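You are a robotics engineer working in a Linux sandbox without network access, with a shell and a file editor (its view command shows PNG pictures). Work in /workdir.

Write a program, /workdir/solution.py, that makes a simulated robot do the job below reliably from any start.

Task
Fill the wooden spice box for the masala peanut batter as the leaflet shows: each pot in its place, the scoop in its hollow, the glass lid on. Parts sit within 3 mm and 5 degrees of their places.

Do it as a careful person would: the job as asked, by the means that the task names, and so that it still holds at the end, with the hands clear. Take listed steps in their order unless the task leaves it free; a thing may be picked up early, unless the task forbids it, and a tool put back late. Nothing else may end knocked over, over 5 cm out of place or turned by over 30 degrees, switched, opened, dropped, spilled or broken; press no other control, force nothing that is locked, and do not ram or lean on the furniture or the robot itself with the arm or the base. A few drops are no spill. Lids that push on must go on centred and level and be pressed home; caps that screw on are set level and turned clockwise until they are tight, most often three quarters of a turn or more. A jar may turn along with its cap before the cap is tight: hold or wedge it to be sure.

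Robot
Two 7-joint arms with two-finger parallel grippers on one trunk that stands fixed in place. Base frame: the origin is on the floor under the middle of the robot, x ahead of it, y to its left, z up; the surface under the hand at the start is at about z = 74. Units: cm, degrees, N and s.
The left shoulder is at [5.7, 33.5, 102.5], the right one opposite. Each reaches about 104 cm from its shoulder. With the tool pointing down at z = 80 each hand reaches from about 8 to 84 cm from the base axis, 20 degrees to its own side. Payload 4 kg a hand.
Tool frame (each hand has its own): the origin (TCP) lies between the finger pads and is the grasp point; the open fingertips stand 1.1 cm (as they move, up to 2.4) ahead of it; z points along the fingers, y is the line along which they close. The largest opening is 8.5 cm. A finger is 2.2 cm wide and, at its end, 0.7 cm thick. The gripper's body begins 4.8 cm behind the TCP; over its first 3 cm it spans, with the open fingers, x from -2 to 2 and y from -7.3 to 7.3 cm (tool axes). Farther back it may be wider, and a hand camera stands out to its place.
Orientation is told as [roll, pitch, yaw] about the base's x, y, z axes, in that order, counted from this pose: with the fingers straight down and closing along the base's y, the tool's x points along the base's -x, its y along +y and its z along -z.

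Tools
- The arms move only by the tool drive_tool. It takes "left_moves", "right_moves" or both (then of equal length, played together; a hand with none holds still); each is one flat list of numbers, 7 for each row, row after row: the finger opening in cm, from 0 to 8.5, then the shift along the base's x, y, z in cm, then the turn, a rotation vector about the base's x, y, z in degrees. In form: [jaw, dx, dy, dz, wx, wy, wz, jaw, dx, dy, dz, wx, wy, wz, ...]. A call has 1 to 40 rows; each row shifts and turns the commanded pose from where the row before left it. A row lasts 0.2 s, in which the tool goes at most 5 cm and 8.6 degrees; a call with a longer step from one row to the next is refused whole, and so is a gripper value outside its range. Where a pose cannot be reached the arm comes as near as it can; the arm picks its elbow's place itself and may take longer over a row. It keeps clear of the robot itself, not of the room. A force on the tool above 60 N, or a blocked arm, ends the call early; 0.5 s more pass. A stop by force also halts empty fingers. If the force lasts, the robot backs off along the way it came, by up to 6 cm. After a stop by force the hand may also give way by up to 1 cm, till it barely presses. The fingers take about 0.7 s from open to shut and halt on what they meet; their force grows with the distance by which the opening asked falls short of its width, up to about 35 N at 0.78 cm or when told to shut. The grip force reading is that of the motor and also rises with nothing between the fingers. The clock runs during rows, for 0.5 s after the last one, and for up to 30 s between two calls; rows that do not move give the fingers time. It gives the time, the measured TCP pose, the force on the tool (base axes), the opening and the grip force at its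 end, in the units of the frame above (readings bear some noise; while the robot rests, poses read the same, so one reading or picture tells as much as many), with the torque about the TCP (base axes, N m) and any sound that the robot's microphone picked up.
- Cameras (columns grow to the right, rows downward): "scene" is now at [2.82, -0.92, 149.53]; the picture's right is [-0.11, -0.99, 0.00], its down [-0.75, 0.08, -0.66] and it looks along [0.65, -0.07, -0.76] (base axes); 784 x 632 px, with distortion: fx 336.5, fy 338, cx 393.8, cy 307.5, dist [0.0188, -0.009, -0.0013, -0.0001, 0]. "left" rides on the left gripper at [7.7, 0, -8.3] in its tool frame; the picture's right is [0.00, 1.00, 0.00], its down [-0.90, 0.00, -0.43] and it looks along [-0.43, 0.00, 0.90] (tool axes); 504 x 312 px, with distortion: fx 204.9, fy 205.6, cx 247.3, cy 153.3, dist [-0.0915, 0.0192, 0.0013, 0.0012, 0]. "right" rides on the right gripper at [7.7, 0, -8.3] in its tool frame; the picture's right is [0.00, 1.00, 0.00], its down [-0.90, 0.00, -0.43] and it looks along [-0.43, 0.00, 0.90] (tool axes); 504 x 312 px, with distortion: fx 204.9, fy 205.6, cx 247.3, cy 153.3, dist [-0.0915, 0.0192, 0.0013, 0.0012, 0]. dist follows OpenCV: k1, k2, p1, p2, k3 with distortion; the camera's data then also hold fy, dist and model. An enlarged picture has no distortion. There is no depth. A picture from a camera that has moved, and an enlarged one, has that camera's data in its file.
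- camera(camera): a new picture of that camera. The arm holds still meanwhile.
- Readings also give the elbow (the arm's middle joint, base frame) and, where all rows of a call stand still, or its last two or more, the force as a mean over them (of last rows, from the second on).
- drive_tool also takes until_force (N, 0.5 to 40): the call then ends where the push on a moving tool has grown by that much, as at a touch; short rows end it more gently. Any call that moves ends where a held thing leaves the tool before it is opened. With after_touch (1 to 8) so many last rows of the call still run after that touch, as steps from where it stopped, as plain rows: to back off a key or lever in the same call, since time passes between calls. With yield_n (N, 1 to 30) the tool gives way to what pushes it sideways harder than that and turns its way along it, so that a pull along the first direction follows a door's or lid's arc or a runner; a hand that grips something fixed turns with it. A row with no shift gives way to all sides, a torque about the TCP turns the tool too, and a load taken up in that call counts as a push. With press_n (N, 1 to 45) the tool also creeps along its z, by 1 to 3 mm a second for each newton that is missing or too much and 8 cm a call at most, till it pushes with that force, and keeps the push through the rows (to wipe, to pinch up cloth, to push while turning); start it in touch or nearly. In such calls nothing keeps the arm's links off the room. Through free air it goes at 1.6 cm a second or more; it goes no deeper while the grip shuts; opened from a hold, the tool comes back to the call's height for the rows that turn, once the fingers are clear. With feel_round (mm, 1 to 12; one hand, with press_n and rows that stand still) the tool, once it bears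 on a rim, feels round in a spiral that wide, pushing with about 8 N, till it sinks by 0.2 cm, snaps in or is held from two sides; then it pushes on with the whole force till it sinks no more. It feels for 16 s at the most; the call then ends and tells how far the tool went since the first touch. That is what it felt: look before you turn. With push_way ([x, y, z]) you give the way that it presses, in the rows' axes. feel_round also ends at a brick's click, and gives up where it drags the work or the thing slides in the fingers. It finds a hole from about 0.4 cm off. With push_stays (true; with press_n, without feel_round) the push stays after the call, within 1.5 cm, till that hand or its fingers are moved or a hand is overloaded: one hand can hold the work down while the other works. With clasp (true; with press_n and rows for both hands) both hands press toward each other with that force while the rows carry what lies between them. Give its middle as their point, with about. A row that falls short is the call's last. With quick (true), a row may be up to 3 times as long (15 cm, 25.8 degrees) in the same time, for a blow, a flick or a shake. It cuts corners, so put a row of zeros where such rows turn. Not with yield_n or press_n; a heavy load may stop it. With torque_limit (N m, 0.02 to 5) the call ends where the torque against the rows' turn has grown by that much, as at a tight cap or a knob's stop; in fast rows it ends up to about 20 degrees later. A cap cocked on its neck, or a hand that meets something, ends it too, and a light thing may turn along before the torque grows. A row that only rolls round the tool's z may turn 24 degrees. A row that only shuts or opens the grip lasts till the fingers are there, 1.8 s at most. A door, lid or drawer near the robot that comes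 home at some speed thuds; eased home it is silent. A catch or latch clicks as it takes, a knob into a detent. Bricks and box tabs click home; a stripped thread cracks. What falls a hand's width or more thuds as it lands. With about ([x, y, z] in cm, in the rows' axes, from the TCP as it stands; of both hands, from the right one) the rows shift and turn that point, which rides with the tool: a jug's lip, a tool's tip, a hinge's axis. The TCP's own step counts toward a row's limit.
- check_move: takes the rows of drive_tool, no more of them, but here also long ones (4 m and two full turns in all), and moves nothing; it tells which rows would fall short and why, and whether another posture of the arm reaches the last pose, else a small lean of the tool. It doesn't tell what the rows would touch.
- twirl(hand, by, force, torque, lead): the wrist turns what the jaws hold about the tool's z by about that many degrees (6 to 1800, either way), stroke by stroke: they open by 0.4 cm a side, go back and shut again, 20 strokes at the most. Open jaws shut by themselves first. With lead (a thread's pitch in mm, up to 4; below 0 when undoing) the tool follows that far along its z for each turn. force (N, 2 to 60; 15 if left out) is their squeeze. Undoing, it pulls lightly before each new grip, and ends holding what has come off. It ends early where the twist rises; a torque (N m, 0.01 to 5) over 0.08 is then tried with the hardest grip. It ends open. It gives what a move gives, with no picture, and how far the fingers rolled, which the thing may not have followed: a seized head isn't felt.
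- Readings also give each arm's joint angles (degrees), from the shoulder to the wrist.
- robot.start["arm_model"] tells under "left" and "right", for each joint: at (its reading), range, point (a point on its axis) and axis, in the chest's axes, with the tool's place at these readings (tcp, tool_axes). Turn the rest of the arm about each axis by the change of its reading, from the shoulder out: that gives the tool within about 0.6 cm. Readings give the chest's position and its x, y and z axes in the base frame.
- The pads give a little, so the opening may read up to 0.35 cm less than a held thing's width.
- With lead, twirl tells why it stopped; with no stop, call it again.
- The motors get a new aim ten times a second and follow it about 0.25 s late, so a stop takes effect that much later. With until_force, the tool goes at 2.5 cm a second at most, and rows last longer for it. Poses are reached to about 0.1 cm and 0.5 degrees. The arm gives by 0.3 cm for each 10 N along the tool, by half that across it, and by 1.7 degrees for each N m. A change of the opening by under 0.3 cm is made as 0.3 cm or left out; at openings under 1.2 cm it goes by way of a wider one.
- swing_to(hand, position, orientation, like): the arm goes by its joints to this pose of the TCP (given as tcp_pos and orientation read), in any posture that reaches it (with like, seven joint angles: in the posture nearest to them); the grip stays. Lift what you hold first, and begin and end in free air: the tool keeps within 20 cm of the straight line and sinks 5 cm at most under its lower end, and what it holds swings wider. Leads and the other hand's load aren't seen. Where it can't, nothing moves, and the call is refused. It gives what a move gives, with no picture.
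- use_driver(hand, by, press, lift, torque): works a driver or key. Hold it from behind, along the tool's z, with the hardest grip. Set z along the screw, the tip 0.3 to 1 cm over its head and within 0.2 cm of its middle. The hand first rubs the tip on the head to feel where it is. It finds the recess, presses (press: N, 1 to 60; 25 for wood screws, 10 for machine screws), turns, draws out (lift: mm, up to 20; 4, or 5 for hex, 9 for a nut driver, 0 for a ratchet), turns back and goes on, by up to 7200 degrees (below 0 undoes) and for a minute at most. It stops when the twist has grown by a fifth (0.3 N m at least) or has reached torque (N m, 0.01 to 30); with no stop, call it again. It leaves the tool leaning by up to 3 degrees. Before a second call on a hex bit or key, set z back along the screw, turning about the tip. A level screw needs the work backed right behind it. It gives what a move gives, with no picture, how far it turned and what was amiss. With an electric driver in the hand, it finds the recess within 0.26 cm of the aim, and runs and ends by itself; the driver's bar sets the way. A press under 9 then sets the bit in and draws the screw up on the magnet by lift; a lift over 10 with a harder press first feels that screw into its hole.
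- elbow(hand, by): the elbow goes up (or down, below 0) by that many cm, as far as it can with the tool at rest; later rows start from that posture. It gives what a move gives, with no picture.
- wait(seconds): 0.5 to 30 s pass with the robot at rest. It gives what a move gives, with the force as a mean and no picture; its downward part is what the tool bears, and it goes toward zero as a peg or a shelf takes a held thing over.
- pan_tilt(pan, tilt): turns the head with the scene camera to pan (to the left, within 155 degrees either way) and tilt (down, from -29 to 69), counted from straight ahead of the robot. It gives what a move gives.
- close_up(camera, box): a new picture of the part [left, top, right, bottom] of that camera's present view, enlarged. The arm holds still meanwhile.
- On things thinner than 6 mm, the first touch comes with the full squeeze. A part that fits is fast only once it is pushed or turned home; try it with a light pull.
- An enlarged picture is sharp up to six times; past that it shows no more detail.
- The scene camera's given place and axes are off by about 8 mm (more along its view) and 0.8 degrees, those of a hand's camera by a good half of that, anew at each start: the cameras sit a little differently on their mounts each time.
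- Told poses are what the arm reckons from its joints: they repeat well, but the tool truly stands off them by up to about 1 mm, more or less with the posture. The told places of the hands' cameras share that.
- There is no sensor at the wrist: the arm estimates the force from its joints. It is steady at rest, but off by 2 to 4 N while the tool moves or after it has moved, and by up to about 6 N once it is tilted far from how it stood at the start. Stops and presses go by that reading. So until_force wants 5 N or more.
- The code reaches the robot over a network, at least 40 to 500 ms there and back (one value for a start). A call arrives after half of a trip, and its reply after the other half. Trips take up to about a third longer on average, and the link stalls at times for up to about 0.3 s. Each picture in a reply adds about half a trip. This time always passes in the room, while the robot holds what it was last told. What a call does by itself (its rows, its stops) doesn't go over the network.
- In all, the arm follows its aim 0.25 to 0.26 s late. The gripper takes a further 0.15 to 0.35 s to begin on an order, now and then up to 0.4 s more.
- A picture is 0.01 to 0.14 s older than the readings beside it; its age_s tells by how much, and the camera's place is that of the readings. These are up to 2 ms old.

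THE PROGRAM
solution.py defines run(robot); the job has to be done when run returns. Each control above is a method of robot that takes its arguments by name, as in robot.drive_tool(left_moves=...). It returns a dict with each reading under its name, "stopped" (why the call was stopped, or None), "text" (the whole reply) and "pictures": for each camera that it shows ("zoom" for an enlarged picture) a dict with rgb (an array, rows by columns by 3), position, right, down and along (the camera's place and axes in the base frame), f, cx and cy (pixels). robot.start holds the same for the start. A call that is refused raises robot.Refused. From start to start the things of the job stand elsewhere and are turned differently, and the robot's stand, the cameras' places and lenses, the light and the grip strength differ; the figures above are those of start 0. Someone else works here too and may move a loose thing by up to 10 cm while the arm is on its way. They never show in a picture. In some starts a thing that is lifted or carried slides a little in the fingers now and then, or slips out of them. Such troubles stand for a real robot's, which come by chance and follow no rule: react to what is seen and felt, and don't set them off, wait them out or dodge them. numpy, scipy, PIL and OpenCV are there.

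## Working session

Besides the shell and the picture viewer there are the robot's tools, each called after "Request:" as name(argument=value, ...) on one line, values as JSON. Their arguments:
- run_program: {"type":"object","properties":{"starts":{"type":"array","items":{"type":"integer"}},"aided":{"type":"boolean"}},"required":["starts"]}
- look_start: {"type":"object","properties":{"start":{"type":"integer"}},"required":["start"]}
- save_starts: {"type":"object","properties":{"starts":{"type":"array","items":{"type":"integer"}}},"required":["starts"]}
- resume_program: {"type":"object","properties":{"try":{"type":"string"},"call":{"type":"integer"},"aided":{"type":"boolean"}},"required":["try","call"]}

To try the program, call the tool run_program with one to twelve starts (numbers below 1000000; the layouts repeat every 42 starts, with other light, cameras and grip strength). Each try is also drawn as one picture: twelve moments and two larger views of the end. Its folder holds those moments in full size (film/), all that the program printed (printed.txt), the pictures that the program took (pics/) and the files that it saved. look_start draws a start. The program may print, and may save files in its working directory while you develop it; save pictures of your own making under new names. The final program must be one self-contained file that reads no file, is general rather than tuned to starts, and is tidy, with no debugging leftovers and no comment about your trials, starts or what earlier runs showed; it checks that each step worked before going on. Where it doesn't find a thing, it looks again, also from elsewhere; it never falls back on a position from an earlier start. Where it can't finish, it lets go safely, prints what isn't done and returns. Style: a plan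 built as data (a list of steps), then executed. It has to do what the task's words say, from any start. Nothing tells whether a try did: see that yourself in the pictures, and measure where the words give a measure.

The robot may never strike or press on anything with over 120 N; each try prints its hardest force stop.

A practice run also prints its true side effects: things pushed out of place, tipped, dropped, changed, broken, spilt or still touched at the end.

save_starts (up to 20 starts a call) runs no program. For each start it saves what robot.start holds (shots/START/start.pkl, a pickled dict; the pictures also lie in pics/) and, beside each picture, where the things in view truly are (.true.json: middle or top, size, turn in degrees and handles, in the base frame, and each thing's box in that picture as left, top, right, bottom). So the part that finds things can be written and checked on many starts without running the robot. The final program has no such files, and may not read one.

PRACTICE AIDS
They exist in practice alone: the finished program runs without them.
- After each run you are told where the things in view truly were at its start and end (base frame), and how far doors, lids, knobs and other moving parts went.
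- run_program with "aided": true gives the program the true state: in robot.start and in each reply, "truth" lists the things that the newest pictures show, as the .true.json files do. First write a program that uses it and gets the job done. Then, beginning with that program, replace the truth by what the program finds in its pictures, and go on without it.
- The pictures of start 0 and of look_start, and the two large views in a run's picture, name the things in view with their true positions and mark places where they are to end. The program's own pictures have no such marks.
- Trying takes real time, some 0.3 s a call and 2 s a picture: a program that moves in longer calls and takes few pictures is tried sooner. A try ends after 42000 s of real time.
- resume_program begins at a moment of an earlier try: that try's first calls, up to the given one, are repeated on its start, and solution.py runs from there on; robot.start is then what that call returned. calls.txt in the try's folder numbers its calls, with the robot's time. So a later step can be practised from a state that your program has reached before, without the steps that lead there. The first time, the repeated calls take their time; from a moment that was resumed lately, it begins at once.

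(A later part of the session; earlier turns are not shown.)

```bash
cd /workdir/dev; cat h1.py s3.py t2.py; ls ../runs; cat ../runs/*start44/notes.txt | head -150
```

```text
from lib import *
from multiprocessing import Pool
def one(run):
    rng=np.random.default_rng(1); L=log_of(run); R=[]; done=[]; txt=[]
    for side in('left','right'):
        C=[e for e in L if e['tag'].startswith('cal') and e['side']==side][:3]; T=truths(C[-1]); r=[]
        for g in search(view_of(C[1]),'box',box_outline,T['box'][:2,3:]+(-15,15),TABLE_Z):
            f=fit([view_of(e) for e in C],box_outline,g,(3,3,.05,.002,.002,20),(.9,.6,.4,.25,.12),mount_freedom=(.4,)*6)
            r.append((round(wrap(yaw_of(f.pose)-yaw_of(T['box']))),round(f.support,2)))
        txt.append(f'{run} {side} {r}')
    for i,e in enumerate(L):
        if e['tag']=='placed': done.append(e['name'])
        if e['tag'] not in('hover','open') or e['cam']=='zoom': continue
        v=view_of(e); T={k:p for k,p in truths(e).items() if 'tray' not in k}; n=e['name']
        P={k:(upright(*(p[:2,3]+rng.normal(0,.4,2)),p[2,3],yaw_of(p)+rng.normal(0,3)) if k not in done+['box'] else p) for k,p in T.items()}
        for k in T:
            if k in done or k=='box' or (k!=n and(k=='lid' or apart(T[k],T[n])>14 or e['tag']=='open')): continue
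            bl=blocks_of(P,but=k) if k!='lid' else (); o=outline_of(k); span=14 if k==n else 4
            area=np.clip(P[k][:2,3:]+(-span,span),*np.transpose([TABLE_X,TABLE_Y])[:,:,None])
            G=[T[k]@nudge([.1,.1,.1,0,0,1])] if e['tag']=='open' else [P[k],*search(v,k,o,area,P[k][2,3])]
            S=[sighting(v,k,o,g,bl) for g in G]; per={'lid':180,'scoop':360}.get(k,90)
            for s in S:
                R.append((run,i,e['tag'] if k==n else 'neigh',k,s.merit,apart(s.pose,T[k]),abs(wrap(yaw_of(s.pose)-yaw_of(T[k]),per)),s is max(S,key=lambda s:s.merit)))
    return R,txt
with Pool(2) as P: out=P.map(one,RUNS)
R=[r for o in out for r in o[0]]; print('\n'.join(t for o in out for t in o[1]))
for tag in('hover','open','neigh'):
  for kind,names in(('pot',[p for p in POTS if p!='black']),('black',['black']),('scoop',['scoop']),('lid',['lid'])):
    B=[r for r in R if r[2]==tag and r[3] in names and r[7]]
    if not B: continue
    ok=[r for r in B if r[5]<.5 and r[6]<4]; far=[r[4] for r in R if r[2]==tag and r[3] in names and r[5]>2]
    print(tag,kind,len(B),'ok',len(ok),'merit',np.percentile([r[4] for r in ok],[0,5,50]),'err',np.percentile([r[5] for r in ok],[50,95]),'far',np.percentile(far or [0],[95,100]))
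    for r in B:
        if r not in ok and (tag!='neigh' or r[4]>.9): print('    ',r[:4],np.round(r[4:7],2))
from lib import *
import time
from multiprocessing import Pool
def one(run):
    L=log_of(run); Z=[e for e in L if e['cam']=='zoom' and 'sweep' in e['tag']][:5]; T=truths(Z[-1]); out=[]; t=time.time()
    if len(T)<12: T=start_of(int(run.split('start')[1])%42)[1]
    strips=[(view_of(e),(y-16 if y>-56 else -85,y+16 if y<56 else 85)) for e,y in zip(Z,range(-56,57,28))]
    for n in NAMES:
        z=TABLE_Z if n=='box' else LOOSE_Z; o=outline_of(n)
        F=[sighting(v,n,o,g) for v,ys in strips for g in search(v,n,o,(TABLE_X,ys),z)]
        per={'box':360,'lid':180,'scoop':360}.get(n,90)
        ok=lambda s: apart(s.pose,T[n])<4.5 and abs(wrap(yaw_of(s.pose)-yaw_of(T[n]),per))<46
        g=max([s for s in F if ok(s)],key=lambda s:s.merit,default=None); b=max([s for s in F if not ok(s)],key=lambda s:s.merit,default=None)
        out.append((n,g and g.merit,b and b.merit,b and b.pose[:2,3].round().tolist(),g and (g.pose-T[n])[:3,3],g and wrap(yaw_of(g.pose)-yaw_of(T[n]),per)))
        if n=='box' and g:
            tb=time.time()-t
            for v,_ in strips: v.pose=frame((T[n]-g.pose)[:3,3])@v.pose
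    return run,out,(round(tb),round(time.time()-t))
runs=sys.argv[1:] or ['008_start42','008_start44']+[f'009_start{s}' for s in range(84,96)]
with Pool(2) as P:
    for run,out,t in P.imap(one,runs):
        print(run[4:],' '.join(f"{n[:3]} {g or 0:.2f}"+(f"/{b:.2f}{p}" if b and b>(g or 0)-.5 else '')+(f" E{np.linalg.norm(d):.1f}" if g and np.linalg.norm(d)>1 else '')+(f" Z{d[2]:.1f}" if g and abs(d[2])>.3 else '')+(f" Y{y:.0f}" if g and abs(y)>8 else '') for n,g,b,p,d,y in out),t)
from lib import *
import time
class R: pass
for s in range(30):
    d,T=start_of(s); r=R(); r.start=d
    arms=[Arm(r,'left'),Arm(r,'right')]; out=[]; t=time.time(); notes=[]
    for st in PLAN:
        others=[b for n,p in T.items() if n!=st.name and 'tray' not in n for b in part_blocks(n,p)]
        goal=T['box']@seat(st)
        g=grasps(arms,st.kind,T[st.name],goal,others)
        out.append(f"{st.name[:3]}:"+(f"{g[0].arm.side[0]}{tool_angles(g[0].hold)[1]:.0f}/{g[0].cost:.1f}"+('' if g[0].jaw==KINDS[st.kind].jaws[0] else f'j{g[0].jaw}') if g else 'NONE'))
        if not g: notes.append((st.name,six(T[st.name])[[0,1,2,5]].round().tolist(),'goal',goal[:2,3].round().tolist(),'free:',len(grasps(arms,st.kind,T[st.name],goal,[]))))
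        T[st.name]=goal
    print(s,round(T['box'][1,3]),' '.join(out),round(time.time()-t),notes or '')
002_start1
004_start0
005_start0
006_start8
007_start0
007_start1
007_start10
007_start3
007_start4
007_start9
008_start42
008_start44
009_start84
009_start85
009_start86
009_start87
009_start88
009_start89
009_start90
009_start91
009_start92
009_start93
009_start94
009_start95
0 PIC 0 scene None start
0 PIC 1 right None start
0 PIC 2 left None start
1 swing l 0 go_to_rest<clear_for<find 8.0 [41.98, 54.02, 104.0] [-0.1, 5.1, -155.1] w 8.53 0.1 F [0.4, 0.5, 1.1]  
2 swing r 0 go_to_rest<clear_for<find 15.6 [42.01, -54.01, 103.97] [0.0, 5.0, 155.3] w 8.53 0.0 F [0.9, -0.7, 0.3]  
3 PIC 3 zoom None sweep<find<survey
4 PIC 4 zoom None sweep<find<survey
5 PIC 5 zoom None sweep<find<survey
6 PIC 6 zoom None sweep<find<survey
7 PIC 7 zoom None sweep<find<survey
8 drive l 21 move<calibrate<survey 37.5 [66.82, -7.87, 92.48] [0.1, 34.8, 86.7] w 8.53 0.1 F [-0.5, 2.3, 0.3]  
9 PIC 8 left None calibrate<survey<prepare
10 drive l 11 move<calibrate<survey 40.4 [65.48, -13.15, 93.37] [0.2, 25.0, 141.9] w 8.53 0.0 F [0.1, 0.5, 0.8]  
11 PIC 9 left None calibrate<survey<prepare
12 drive l 11 move<calibrate<survey 43.3 [60.69, -15.7, 92.55] [0.2, 35.1, -162.9] w 8.53 0.0 F [1.5, 1.4, 1.0]  
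13 PIC 10 left None calibrate<survey<prepare
      fit box_outline calibrate<survey<prepare [72.05, -18.36, 73.98, -0.0, -0.0, 1.54] d[0.05, -0.21, -0.02, -0.0, -0.0, 0.54] 0.89 301
14 drive l 12 go_to_rest<clear_for<calibrate 49.7 [46.05, -2.61, 97.07] [0.1, 9.9, 137.8] w 8.53 0.0 F [0.3, 0.5, 0.3]  
15 swing l 0 go_to_rest<clear_for<calibrate 53.5 [41.96, 53.99, 103.96] [0.0, 5.3, -154.9] w 8.53 0.0 F [1.9, 1.0, 0.5]  
16 drive r 15 move<calibrate<survey 57.1 [65.67, -14.67, 92.61] [-0.2, 35.0, 137.4] w 8.53 0.1 F [2.2, -0.4, -1.1]  
17 PIC 11 right None calibrate<survey<prepare
18 drive r 12 move<calibrate<survey 60.2 [66.92, -19.52, 93.34] [0.0, 25.3, -167.3] w 8.53 0.1 F [1.9, -1.4, -2.0]  
19 PIC 12 right None calibrate<survey<prepare
20 drive r 11 move<calibrate<survey 63.2 [67.81, -24.35, 92.55] [0.0, 35.0, -112.5] w 8.53 0.1 F [0.5, -1.7, -1.8]  
21 PIC 13 right None calibrate<survey<prepare
      fit box_outline calibrate<survey<prepare [72.15, -18.43, 74.02, -0.0, -0.0, 1.33] d[0.1, -0.17, 0.02, -0.0, -0.0, 0.33] 0.92 312
23 drive r 13 move<reach_for 69.8 [63.75, 6.71, 86.79] [0.1, 25.0, -175.0] w 7.2 0.2 F [2.1, -2.8, -2.9]  
24 PIC 14 right red reach_for
      fit red best_fit<locate<observe [63.84, 7.22, 74.4, -0.0, 0.0, 6.17] d[-0.36, 0.63, 0.0, -0.0, 0.0, 1.17] 0.67 10
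      fit red best_fit<locate<observe [63.99, 7.28, 74.9, -0.0, -0.0, 6.32] d[-0.01, -0.04, 0.5, -0.0, -0.0, 1.32] 1.00 15
      fit red best_fit<locate<observe [63.99, 7.28, 74.9, -0.0, -0.0, 6.31] d[-0.02, -0.09, 0.5, -0.0, -0.0, 1.31] 1.00 15
      fit red best_fit<locate<observe [63.99, 7.28, 74.9, -0.0, -0.0, 6.32] d[0.08, -0.1, 0.5, -0.0, -0.0, -1.18] 1.00 15
      fit blue best_fit<locate<observe [60.2, 20.17, 74.4, 0.0, 0.0, 2.5] d[0.0, 0.0, 0.0, 0.0, 0.0, -0.0] 0.00 0
      fit blue best_fit<locate<observe [60.03, 21.22, 74.53, 0.0, -0.0, 2.72] d[0.15, -0.42, 0.13, 0.0, -0.0, 0.22] 1.00 12
      fit blue best_fit<locate<observe [60.02, 21.22, 74.52, 0.0, -0.0, 2.7] d[0.25, -0.32, 0.12, 0.0, -0.0, 0.2] 1.00 12
      fit blue best_fit<locate<observe [61.17, 21.34, 74.45, -0.0, 0.0, 2.71] d[0.02, -0.33, 0.05, -0.0, 0.0, 2.71] 0.39 7
      fit orange best_fit<locate<observe [72.94, 10.52, 74.4, 0.0, 0.0, -2.2] d[0.13, -0.01, 0.0, 0.0, 0.0, -2.2] 0.50 5
      fit orange best_fit<locate<observe [72.96, 11.17, 74.4, 0.0, -0.0, -1.79] d[0.15, 0.1, 0.0, 0.0, -0.0, 0.71] 1.00 10
      fit orange best_fit<locate<observe [72.96, 11.17, 74.4, 0.0, -0.0, -1.79] d[0.15, 0.15, 0.0, 0.0, -0.0, 0.71] 1.00 10
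      fit orange best_fit<locate<observe [72.95, 6.8, 74.4, 0.0, 0.0, -2.02] d[-0.01, -0.13, -0.0, 0.0, 0.0, -4.52] 0.27 4
      fit scoop_outline best_fit<locate<observe [58.75, 2.23, 74.69, -0.0, 0.0, -89.89] d[0.15, 0.19, 0.29, -0.0, -0.0, 0.11] 0.12 3
      fit scoop_outline best_fit<locate<observe [58.2, 2.86, 74.93, -0.0, 0.0, -89.93] d[-0.09, 0.29, 0.53, -0.0, 0.0, 0.07] 1.00 28
      fit scoop_outline best_fit<locate<observe [58.2, 2.86, 74.94, -0.0, 0.0, -89.93] d[0.01, 0.24, 0.54, -0.0, 0.0, 0.07] 1.00 28
      fit scoop_outline best_fit<locate<observe [58.2, 2.86, 74.93, -0.0, 0.0, -89.93] d[-0.09, 0.24, 0.53, -0.0, 0.0, 0.07] 1.00 28
26 drive r 2 move<reach_for 72.5 [63.43, 7.32, 87.26] [0.1, 25.0, -173.9] w 7.24 0.2 F [1.4, -2.3, -2.5]  
27 drive r 16 feel<take 76.2 [63.4, 7.23, 80.18] [0.2, 25.0, -173.9] w 7.2 0.0 F [1.4, -2.9, -1.5]  
28 PIC 15 right red take
      fit red best_fit<take [63.99, 7.32, 74.91, 0.0, -0.0, 5.88] d[-0.0, 0.03, 0.01, 0.0, -0.0, -0.44] 1.00 15
29 drive r 3 set_jaw<take 78.2 [63.43, 7.23, 80.23] [0.1, 25.0, -173.9] w 4.8 25.3 F [1.3, -3.0, -0.8]  
30 drive r 7 move<take 80.2 [63.49, 7.28, 87.65] [-0.1, 24.6, -173.5] w 4.8 25.6 F [0.0, -1.4, -0.2]  
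31 drive r 12 move<insert 83.2 [80.08, -11.44, 87.68] [-0.2, 25.1, -178.8] w 4.8 25.3 F [1.1, -1.9, -2.8]  
32 PIC 16 right red align<insert
33 PIC 17 zoom red measure_hold<align<insert
      fit red measure_hold<align<insert [80.66, -11.43, 82.23, 0.19, -0.25, 1.27] d[0.03, -0.02, -0.09, 0.0, -0.15, -0.01] 1.00 15
      fit red measure_hold<align<insert [80.68, -11.43, 82.23, 0.2, -0.59, 1.27] d[0.05, -0.02, -0.09, 0.01, -0.49, -0.02] 1.00 15
      fit outline align<insert [72.23, -18.5, 74.07, 0.02, 0.01, 1.35] d[0.07, -0.08, 0.05, 0.02, 0.01, 0.03] 0.89 32
34 drive r 2 move<insert 84.5 [80.05, -11.55, 87.76] [-0.2, 25.1, -178.8] w 4.8 25.6 F [0.7, -2.1, -3.0]  
35 drive r 10 feel<insert 87.0 [80.05, -11.49, 83.34] [-0.2, 24.6, -178.7] w 4.8 26.1 F [1.4, -0.4, -3.6]  
36 PIC 18 right red align<insert
37 PIC 19 zoom red measure_hold<align<insert
      fit red measure_hold<align<insert [80.61, -11.52, 77.95, 0.19, 0.09, 1.37] d[0.03, -0.04, 0.06, 0.0, -0.16, -0.0] 1.00 15
      fit red measure_hold<align<insert [80.63, -11.52, 77.95, 0.19, -0.26, 1.37] d[0.05, -0.04, 0.06, -0.0, -0.51, 0.0] 1.00 15
      fit outline align<insert [72.21, -18.5, 74.08, 0.02, 0.01, 1.33] d[-0.02, 0.0, 0.01, 0.02, 0.01, -0.02] 0.85 29
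38 drive r 2 move<insert 88.4 [80.07, -11.54, 83.39] [-0.2, 24.7, -178.8] w 4.8 25.7 F [1.4, -0.4, -3.5]  
39 drive r 14 feel<insert 92.0 [80.04, -11.46, 80.02] [0.1, 24.8, -178.8] w 4.8 25.4 F [1.1, -1.4, -0.6] stopped in row 14 (right hand): the force on the tool changed by as mu 
40 drive r 3 set_jaw<release 93.6 [80.04, -11.46, 80.03] [0.1, 24.8, -178.8] w 5.52 0.1 F [1.5, -1.2, -0.9]  
41 drive r 7 rise<release 95.5 [80.09, -11.45, 87.14] [0.1, 24.9, -178.8] w 5.52 0.1 F [2.6, -1.4, -2.1]  
42 drive r 3 set_jaw 97.3 [80.08, -11.46, 87.05] [0.1, 24.8, -178.8] w 8.53 0.1 F [2.7, -1.7, -2.0]  
43 PIC 20 right red is_home
      fit outline is_home [72.19, -18.44, 74.07, 0.01, 0.01, 1.42] d[-0.01, 0.06, -0.01, 0.01, 0.01, 0.08] 0.92 47
      fit red best_fit<is_home [80.62, -11.43, 74.8, 0.0, -0.0, 1.45] d[0.01, 0.0, 0.13, 0.0, -0.0, 0.03] 1.00 15
45 drive r 17 move<reach_for 101.6 [55.03, -19.81, 86.7] [0.0, 19.9, -87.3] w 6.59 0.0 F [-0.3, -0.5, -0.2]  
46 PIC 21 right white reach_for
      fit white best_fit<locate<observe [54.96, -19.23, 74.14, 0.0, -0.0, 5.71] d[-0.14, 0.15, -0.26, 0.0, -0.0, 3.21] 1.00 15
      fit white best_fit<locate<observe [54.96, -19.23, 74.14, 0.0, -0.0, 5.71] d[-0.11, -0.1, -0.26, 0.0, -0.0, 0.71] 1.00 15
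      fit white best_fit<locate<observe [49.55, -17.12, 74.4, -0.0, 0.0, 44.55] d[0.0, 0.22, 0.0, 0.0, 0.0, -0.45] 0.56 5
      fit white best_fit<locate<observe [46.59, -18.87, 74.4, -0.0, 0.0, 0.03] d[0.19, -0.04, -0.0, -0.0, 0.0, -12.47] 0.36 5
      fit pink best_fit<locate<observe [54.93, -27.27, 74.06, -0.0, 0.0, 7.59] d[-0.36, 0.15, -0.34, -0.0, 0.0, 0.09] 1.00 24
      fit pink best_fit<locate<observe [54.93, -27.27, 74.06, -0.0, 0.0, 7.61] d[0.01, -0.1, -0.34, -0.0, 0.0, 0.11] 1.00 24
      fit pink best_fit<locate<observe [54.93, -27.28, 74.06, -0.0, 0.0, 7.59] d[-0.04, -0.45, -0.34, -0.0, 0.0, 0.09] 1.00 24
      fit pink best_fit<locate<observe [54.93, -27.27, 74.06, -0.0, 0.0, 7.59] d[-0.07, 0.46, -0.34, -0.0, 0.0, 0.09] 1.00 24
48 drive r 2 move<reach_for 103.2 [54.98, -19.68, 86.48] [0.0, 19.9, -84.3] w 6.59 0.1 F [-1.3, -0.9, -0.3]  
49 drive r 16 feel<take 107.0 [54.93, -19.6, 79.42] [-0.1, 19.9, -84.3] w 6.59 0.0 F [-0.3, -1.4, -0.8]  
50 PIC 22 right white take
      fit white best_fit<take [54.96, -19.29, 74.04, 0.0, 0.0, 95.58] d[-0.05, 0.0, -0.1, 0.0, -0.0, -0.13] 0.80 12
51 drive r 3 set_jaw<take 108.8 [54.92, -19.6, 79.43] [-0.1, 19.9, -84.3] w 4.8 25.8 F [-0.4, -1.3, -0.7]  
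52 drive r 8 move<take 111.0 [55.06, -19.66, 87.62] [-0.1, 19.9, -84.3] w 4.8 25.7 F [-1.2, -1.0, -0.5]  
53 drive r 17 move<insert 114.9 [80.33, -18.26, 87.59] [0.2, 20.1, -178.6] w 4.8 25.9 F [0.6, -0.5, -2.2]  
54 PIC 23 right white align<insert
55 PIC 24 zoom white measure_hold<align<insert
      fit white measure_hold<align<insert [80.7, -18.25, 82.3, -0.19, -0.07, 1.36] d[-0.06, 0.02, 0.05, -0.0, 0.04, 0.03] 0.67 10
      fit white measure_hold<align<insert [80.42, -18.26, 81.72, -0.17, -1.2, 1.31] d[-0.33, 0.02, -0.53, -0.0, -1.1, -0.03] 0.67 10
      fit outline align<insert [72.19, -18.46, 74.11, 0.01, -0.03, 1.44] d[-0.01, 0.04, 0.03, 0.01, -0.03, 0.11] 0.90 38
56 drive r 2 move<insert 116.3 [80.42, -18.26, 87.58] [0.2, 20.0, -178.5] w 4.8 25.7 F [0.1, -0.7, -2.2]  
57 drive r 10 feel<insert 118.9 [80.38, -18.2, 83.22] [0.0, 20.0, -178.5] w 4.8 26.0 F [-0.7, -0.1, -2.2]  
58 PIC 25 right white align<insert
59 PIC 26 zoom white measure_hold<align<insert
      fit white measure_hold<align<insert [80.62, -18.26, 77.72, 0.0, -0.04, 1.48] d[-0.12, -0.05, -0.21, 0.01, -0.08, -0.06] 0.67 10
      fit white measure_hold<align<insert [80.42, -18.2, 77.37, 0.02, -0.14, 1.28] d[-0.32, 0.02, -0.55, 0.02, -0.18, -0.25] 0.67 10
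      fit outline align<insert [72.18, -18.43, 74.11, 0.01, 0.02, 1.48] d[-0.01, 0.03, 0.0, 0.01, 0.02, 0.04] 0.89 34
60 drive r 2 move<insert 120.2 [80.52, -18.19, 83.56] [-0.3, 20.0, -178.7] w 4.8 25.3 F [-0.6, -1.2, -2.6]  
61 drive r 14 feel<insert 122.3 [80.53, -18.18, 82.37] [-0.2, 20.1, -178.8] w 4.8 25.9 F [-0.6, -0.8, -1.3] stopped in row 7 (right hand): the force on the tool changed by as muc 
62 drive r 5 press_down<insert 127.6 [80.41, -18.31, 80.0] [-0.1, 20.5, -178.8] w 4.8 26.4 F [1.1, -2.0, -1.7] stopped in row 5 (right hand): it sank and bears again, or is held fro ['the right tool went since the first touch: [-0.1, -0.13, -2.37]']
63 drive r 3 set_jaw<release 129.2 [80.41, -18.3, 80.0] [-0.1, 20.4, -178.8] w 5.52 0.2 F [1.5, -2.1, -1.9]  
64 drive r 7 rise<release 131.1 [80.45, -18.3, 86.98] [-0.1, 20.5, -178.8] w 5.52 0.1 F [1.4, -1.4, -1.5]  
65 drive r 3 set_jaw 132.9 [80.45, -18.31, 86.97] [-0.1, 20.5, -178.8] w 8.53 0.0 F [1.4, -1.3, -1.5]  
66 PIC 27 right white is_home
      fit outline is_home [72.22, -18.47, 74.09, -0.04, -0.05, 1.49] d[0.04, -0.04, -0.03, -0.04, -0.05, 0.01] 0.90 55
      fit white best_fit<is_home [80.83, -18.27, 74.8, 0.0, 0.0, 1.27] d[0.01, -0.03, 0.11, 0.0, 0.0, -0.22] 1.00 15
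68 drive r 12 move<reach_for 136.3 [58.37, -44.05, 86.63] [0.1, 20.0, -137.4] w 7.2 0.1 F [-0.2, -0.9, -1.9]  
69 PIC 28 right green reach_for
      fit green best_fit<locate<observe [58.65, -43.83, 74.4, 0.0, 0.0, 42.5] d[0.0, 0.0, 0.0, 0.0, 0.0, -0.0] 0.00 0
      fit green best_fit<locate<observe [57.73, -43.54, 74.89, -0.0, 0.0, 41.83] d[0.15, -0.1, 0.49, -0.0, 0.0, -0.67] 1.00 15
      fit green best_fit<locate<observe [57.73, -43.54, 74.89, -0.0, 0.0, 41.83] d[0.19, -0.06, 0.49, -0.0, 0.0, -0.67] 1.00 15
      fit green best_fit<locate<observe [58.16, -44.31, 74.4, 0.0, 0.0, 42.77] d[-0.05, -0.01, 0.0, 0.0, 0.0, 7.77] 0.33 5
      fit yellow best_fit<locate<observe [58.58, -54.8, 74.41, 0.0, 0.0, 85.15] d[-0.32, -0.0, 0.01, 0.0, 0.0, 0.15] 0.27 3
      fit yellow best_fit<locate<observe [57.49, -54.54, 74.76, -0.0, -0.0, 84.35] d[0.23, 0.02, 0.36, -0.0, -0.0, -3.15] 0.92 12
      fit yellow best_fit<locate<observe [57.5, -54.53, 74.79, -0.0, -0.0, 84.36] d[0.25, -0.02, 0.39, -0.0, -0.0, -0.64] 0.92 12
      fit yellow best_fit<locate<observe [55.97, -51.4, 74.68, -0.0, -0.0, 38.17] d[-0.0, -0.03, 0.28, -0.0, 0.0, -4.33] 0.20 3
71 drive r 2 move<reach_for 138.0 [57.48, -43.84, 87.22] [0.1, 19.9, -137.9] w 7.2 0.2 F [0.5, -1.2, -1.6]  
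72 drive r 16 feel<take 141.8 [57.41, -43.74, 80.12] [0.0, 19.9, -137.9] w 7.2 0.1 F [1.1, -1.3, -1.2]  
73 PIC 29 right green take
      fit green best_fit<take [57.74, -43.58, 74.9, -0.0, -0.0, 41.75] d[-0.01, -0.03, 0.01, -0.0, 0.0, -0.08] 1.00 15
74 drive r 3 set_jaw<take 143.7 [57.48, -43.81, 80.17] [0.0, 19.9, -138.4] w 4.8 26.2 F [0.7, -1.3, -0.3]  
75 drive r 7 move<take 145.7 [57.45, -43.81, 87.59] [0.0, 19.9, -138.4] w 4.8 26.6 F [1.2, 0.0, -3.8]  
76 drive r 13 move<insert 149.0 [80.61, -24.92, 87.61] [0.1, 20.1, -178.2] w 4.8 26.3 F [2.1, -2.7, -2.4]  
77 PIC 30 right green align<insert
78 PIC 31 zoom green measure_hold<align<insert
      fit green measure_hold<align<insert [80.91, -24.95, 82.3, -0.08, -0.34, 2.02] d[-0.13, -0.03, 0.03, 0.01, -0.24, 0.25] 0.93 14
      fit green measure_hold<align<insert [80.93, -24.94, 82.31, -0.08, -0.56, 2.13] d[-0.11, -0.03, 0.04, 0.01, -0.46, 0.36] 0.93 14
      fit outline align<insert [72.16, -18.48, 74.09, -0.01, 0.0, 1.36] d[-0.02, -0.05, -0.02, -0.01, 0.0, -0.12] 0.84 43
79 drive r 2 move<insert 150.3 [80.66, -25.02, 87.54] [0.0, 19.6, -178.7] w 4.8 25.5 F [2.0, -2.3, -1.6]  
80 drive r 10 feel<insert 152.9 [80.7, -25.04, 83.24] [0.0, 19.6, -178.7] w 4.8 25.8 F [1.9, -1.4, -2.0]  
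81 PIC 32 right green align<insert
82 PIC 33 zoom green measure_hold<align<insert
      fit green measure_hold<align<insert [81.0, -25.02, 77.91, 0.0, 0.18, 1.49] d[0.05, 0.04, -0.02, -0.0, 0.01, -0.07] 1.00 15
      fit green measure_hold<align<insert [81.01, -25.01, 77.89, 0.01, -0.13, 1.37] d[0.05, 0.05, -0.04, 0.01, -0.29, -0.18] 1.00 15
      fit outline align<insert [72.16, -18.45, 74.07, 0.01, -0.0, 1.42] d[-0.01, 0.03, -0.03, 0.01, -0.0, 0.06] 0.77 37
83 drive r 2 move<insert 154.3 [80.62, -25.04, 83.23] [0.0, 19.6, -178.7] w 4.8 25.5 F [1.8, -1.4, -2.3]  
84 drive r 13 feel<insert 157.7 [80.63, -24.99, 79.95] [0.0, 19.8, -178.8] w 4.8 25.9 F [1.5, -1.7, -0.8] stopped in row 13 (right hand): the force on the tool changed by as mu 
85 drive r 3 set_jaw<release 159.1 [80.63, -24.99, 79.95] [0.0, 19.8, -178.8] w 5.52 0.0 F [1.6, -1.7, -0.7]  
86 drive r 7 rise<release 161.1 [80.6, -25.0, 86.91] [0.0, 19.8, -178.8] w 5.52 0.1 F [-0.2, -0.2, -2.0]  
87 drive r 3 set_jaw 162.9 [80.61, -25.0, 86.9] [0.0, 19.8, -178.8] w 8.53 0.1 F [-0.2, -0.1, -2.1]  
88 PIC 34 right green is_home
      fit outline is_home [72.19, -18.47, 74.09, -0.01, -0.01, 1.4] d[0.03, -0.02, 0.02, -0.01, -0.01, -0.02] 0.82 55
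      fit green best_fit<is_home [80.93, -24.99, 74.7, -0.0, 0.0, 1.48] d[-0.02, 0.06, 0.01, -0.0, 0.0, 0.08] 1.00 15
90 drive r 16 move<reach_for 167.0 [59.54, 21.17, 86.96] [0.0, 25.1, -177.4] w 7.2 0.1 F [0.8, -1.6, -2.0]  
91 PIC 35 right blue reach_for
      fit blue best_fit<locate<observe [60.16, 20.89, 74.92, -0.0, -0.0, 3.14] d[0.12, -0.33, 0.39, -0.0, -0.0, 0.43] 1.00 15
      fit blue best_fit<locate<observe [60.16, 20.89, 74.92, -0.0, -0.0, 3.15] d[0.04, 0.07, 0.39, -0.0, -0.0, 0.65] 1.00 15
```

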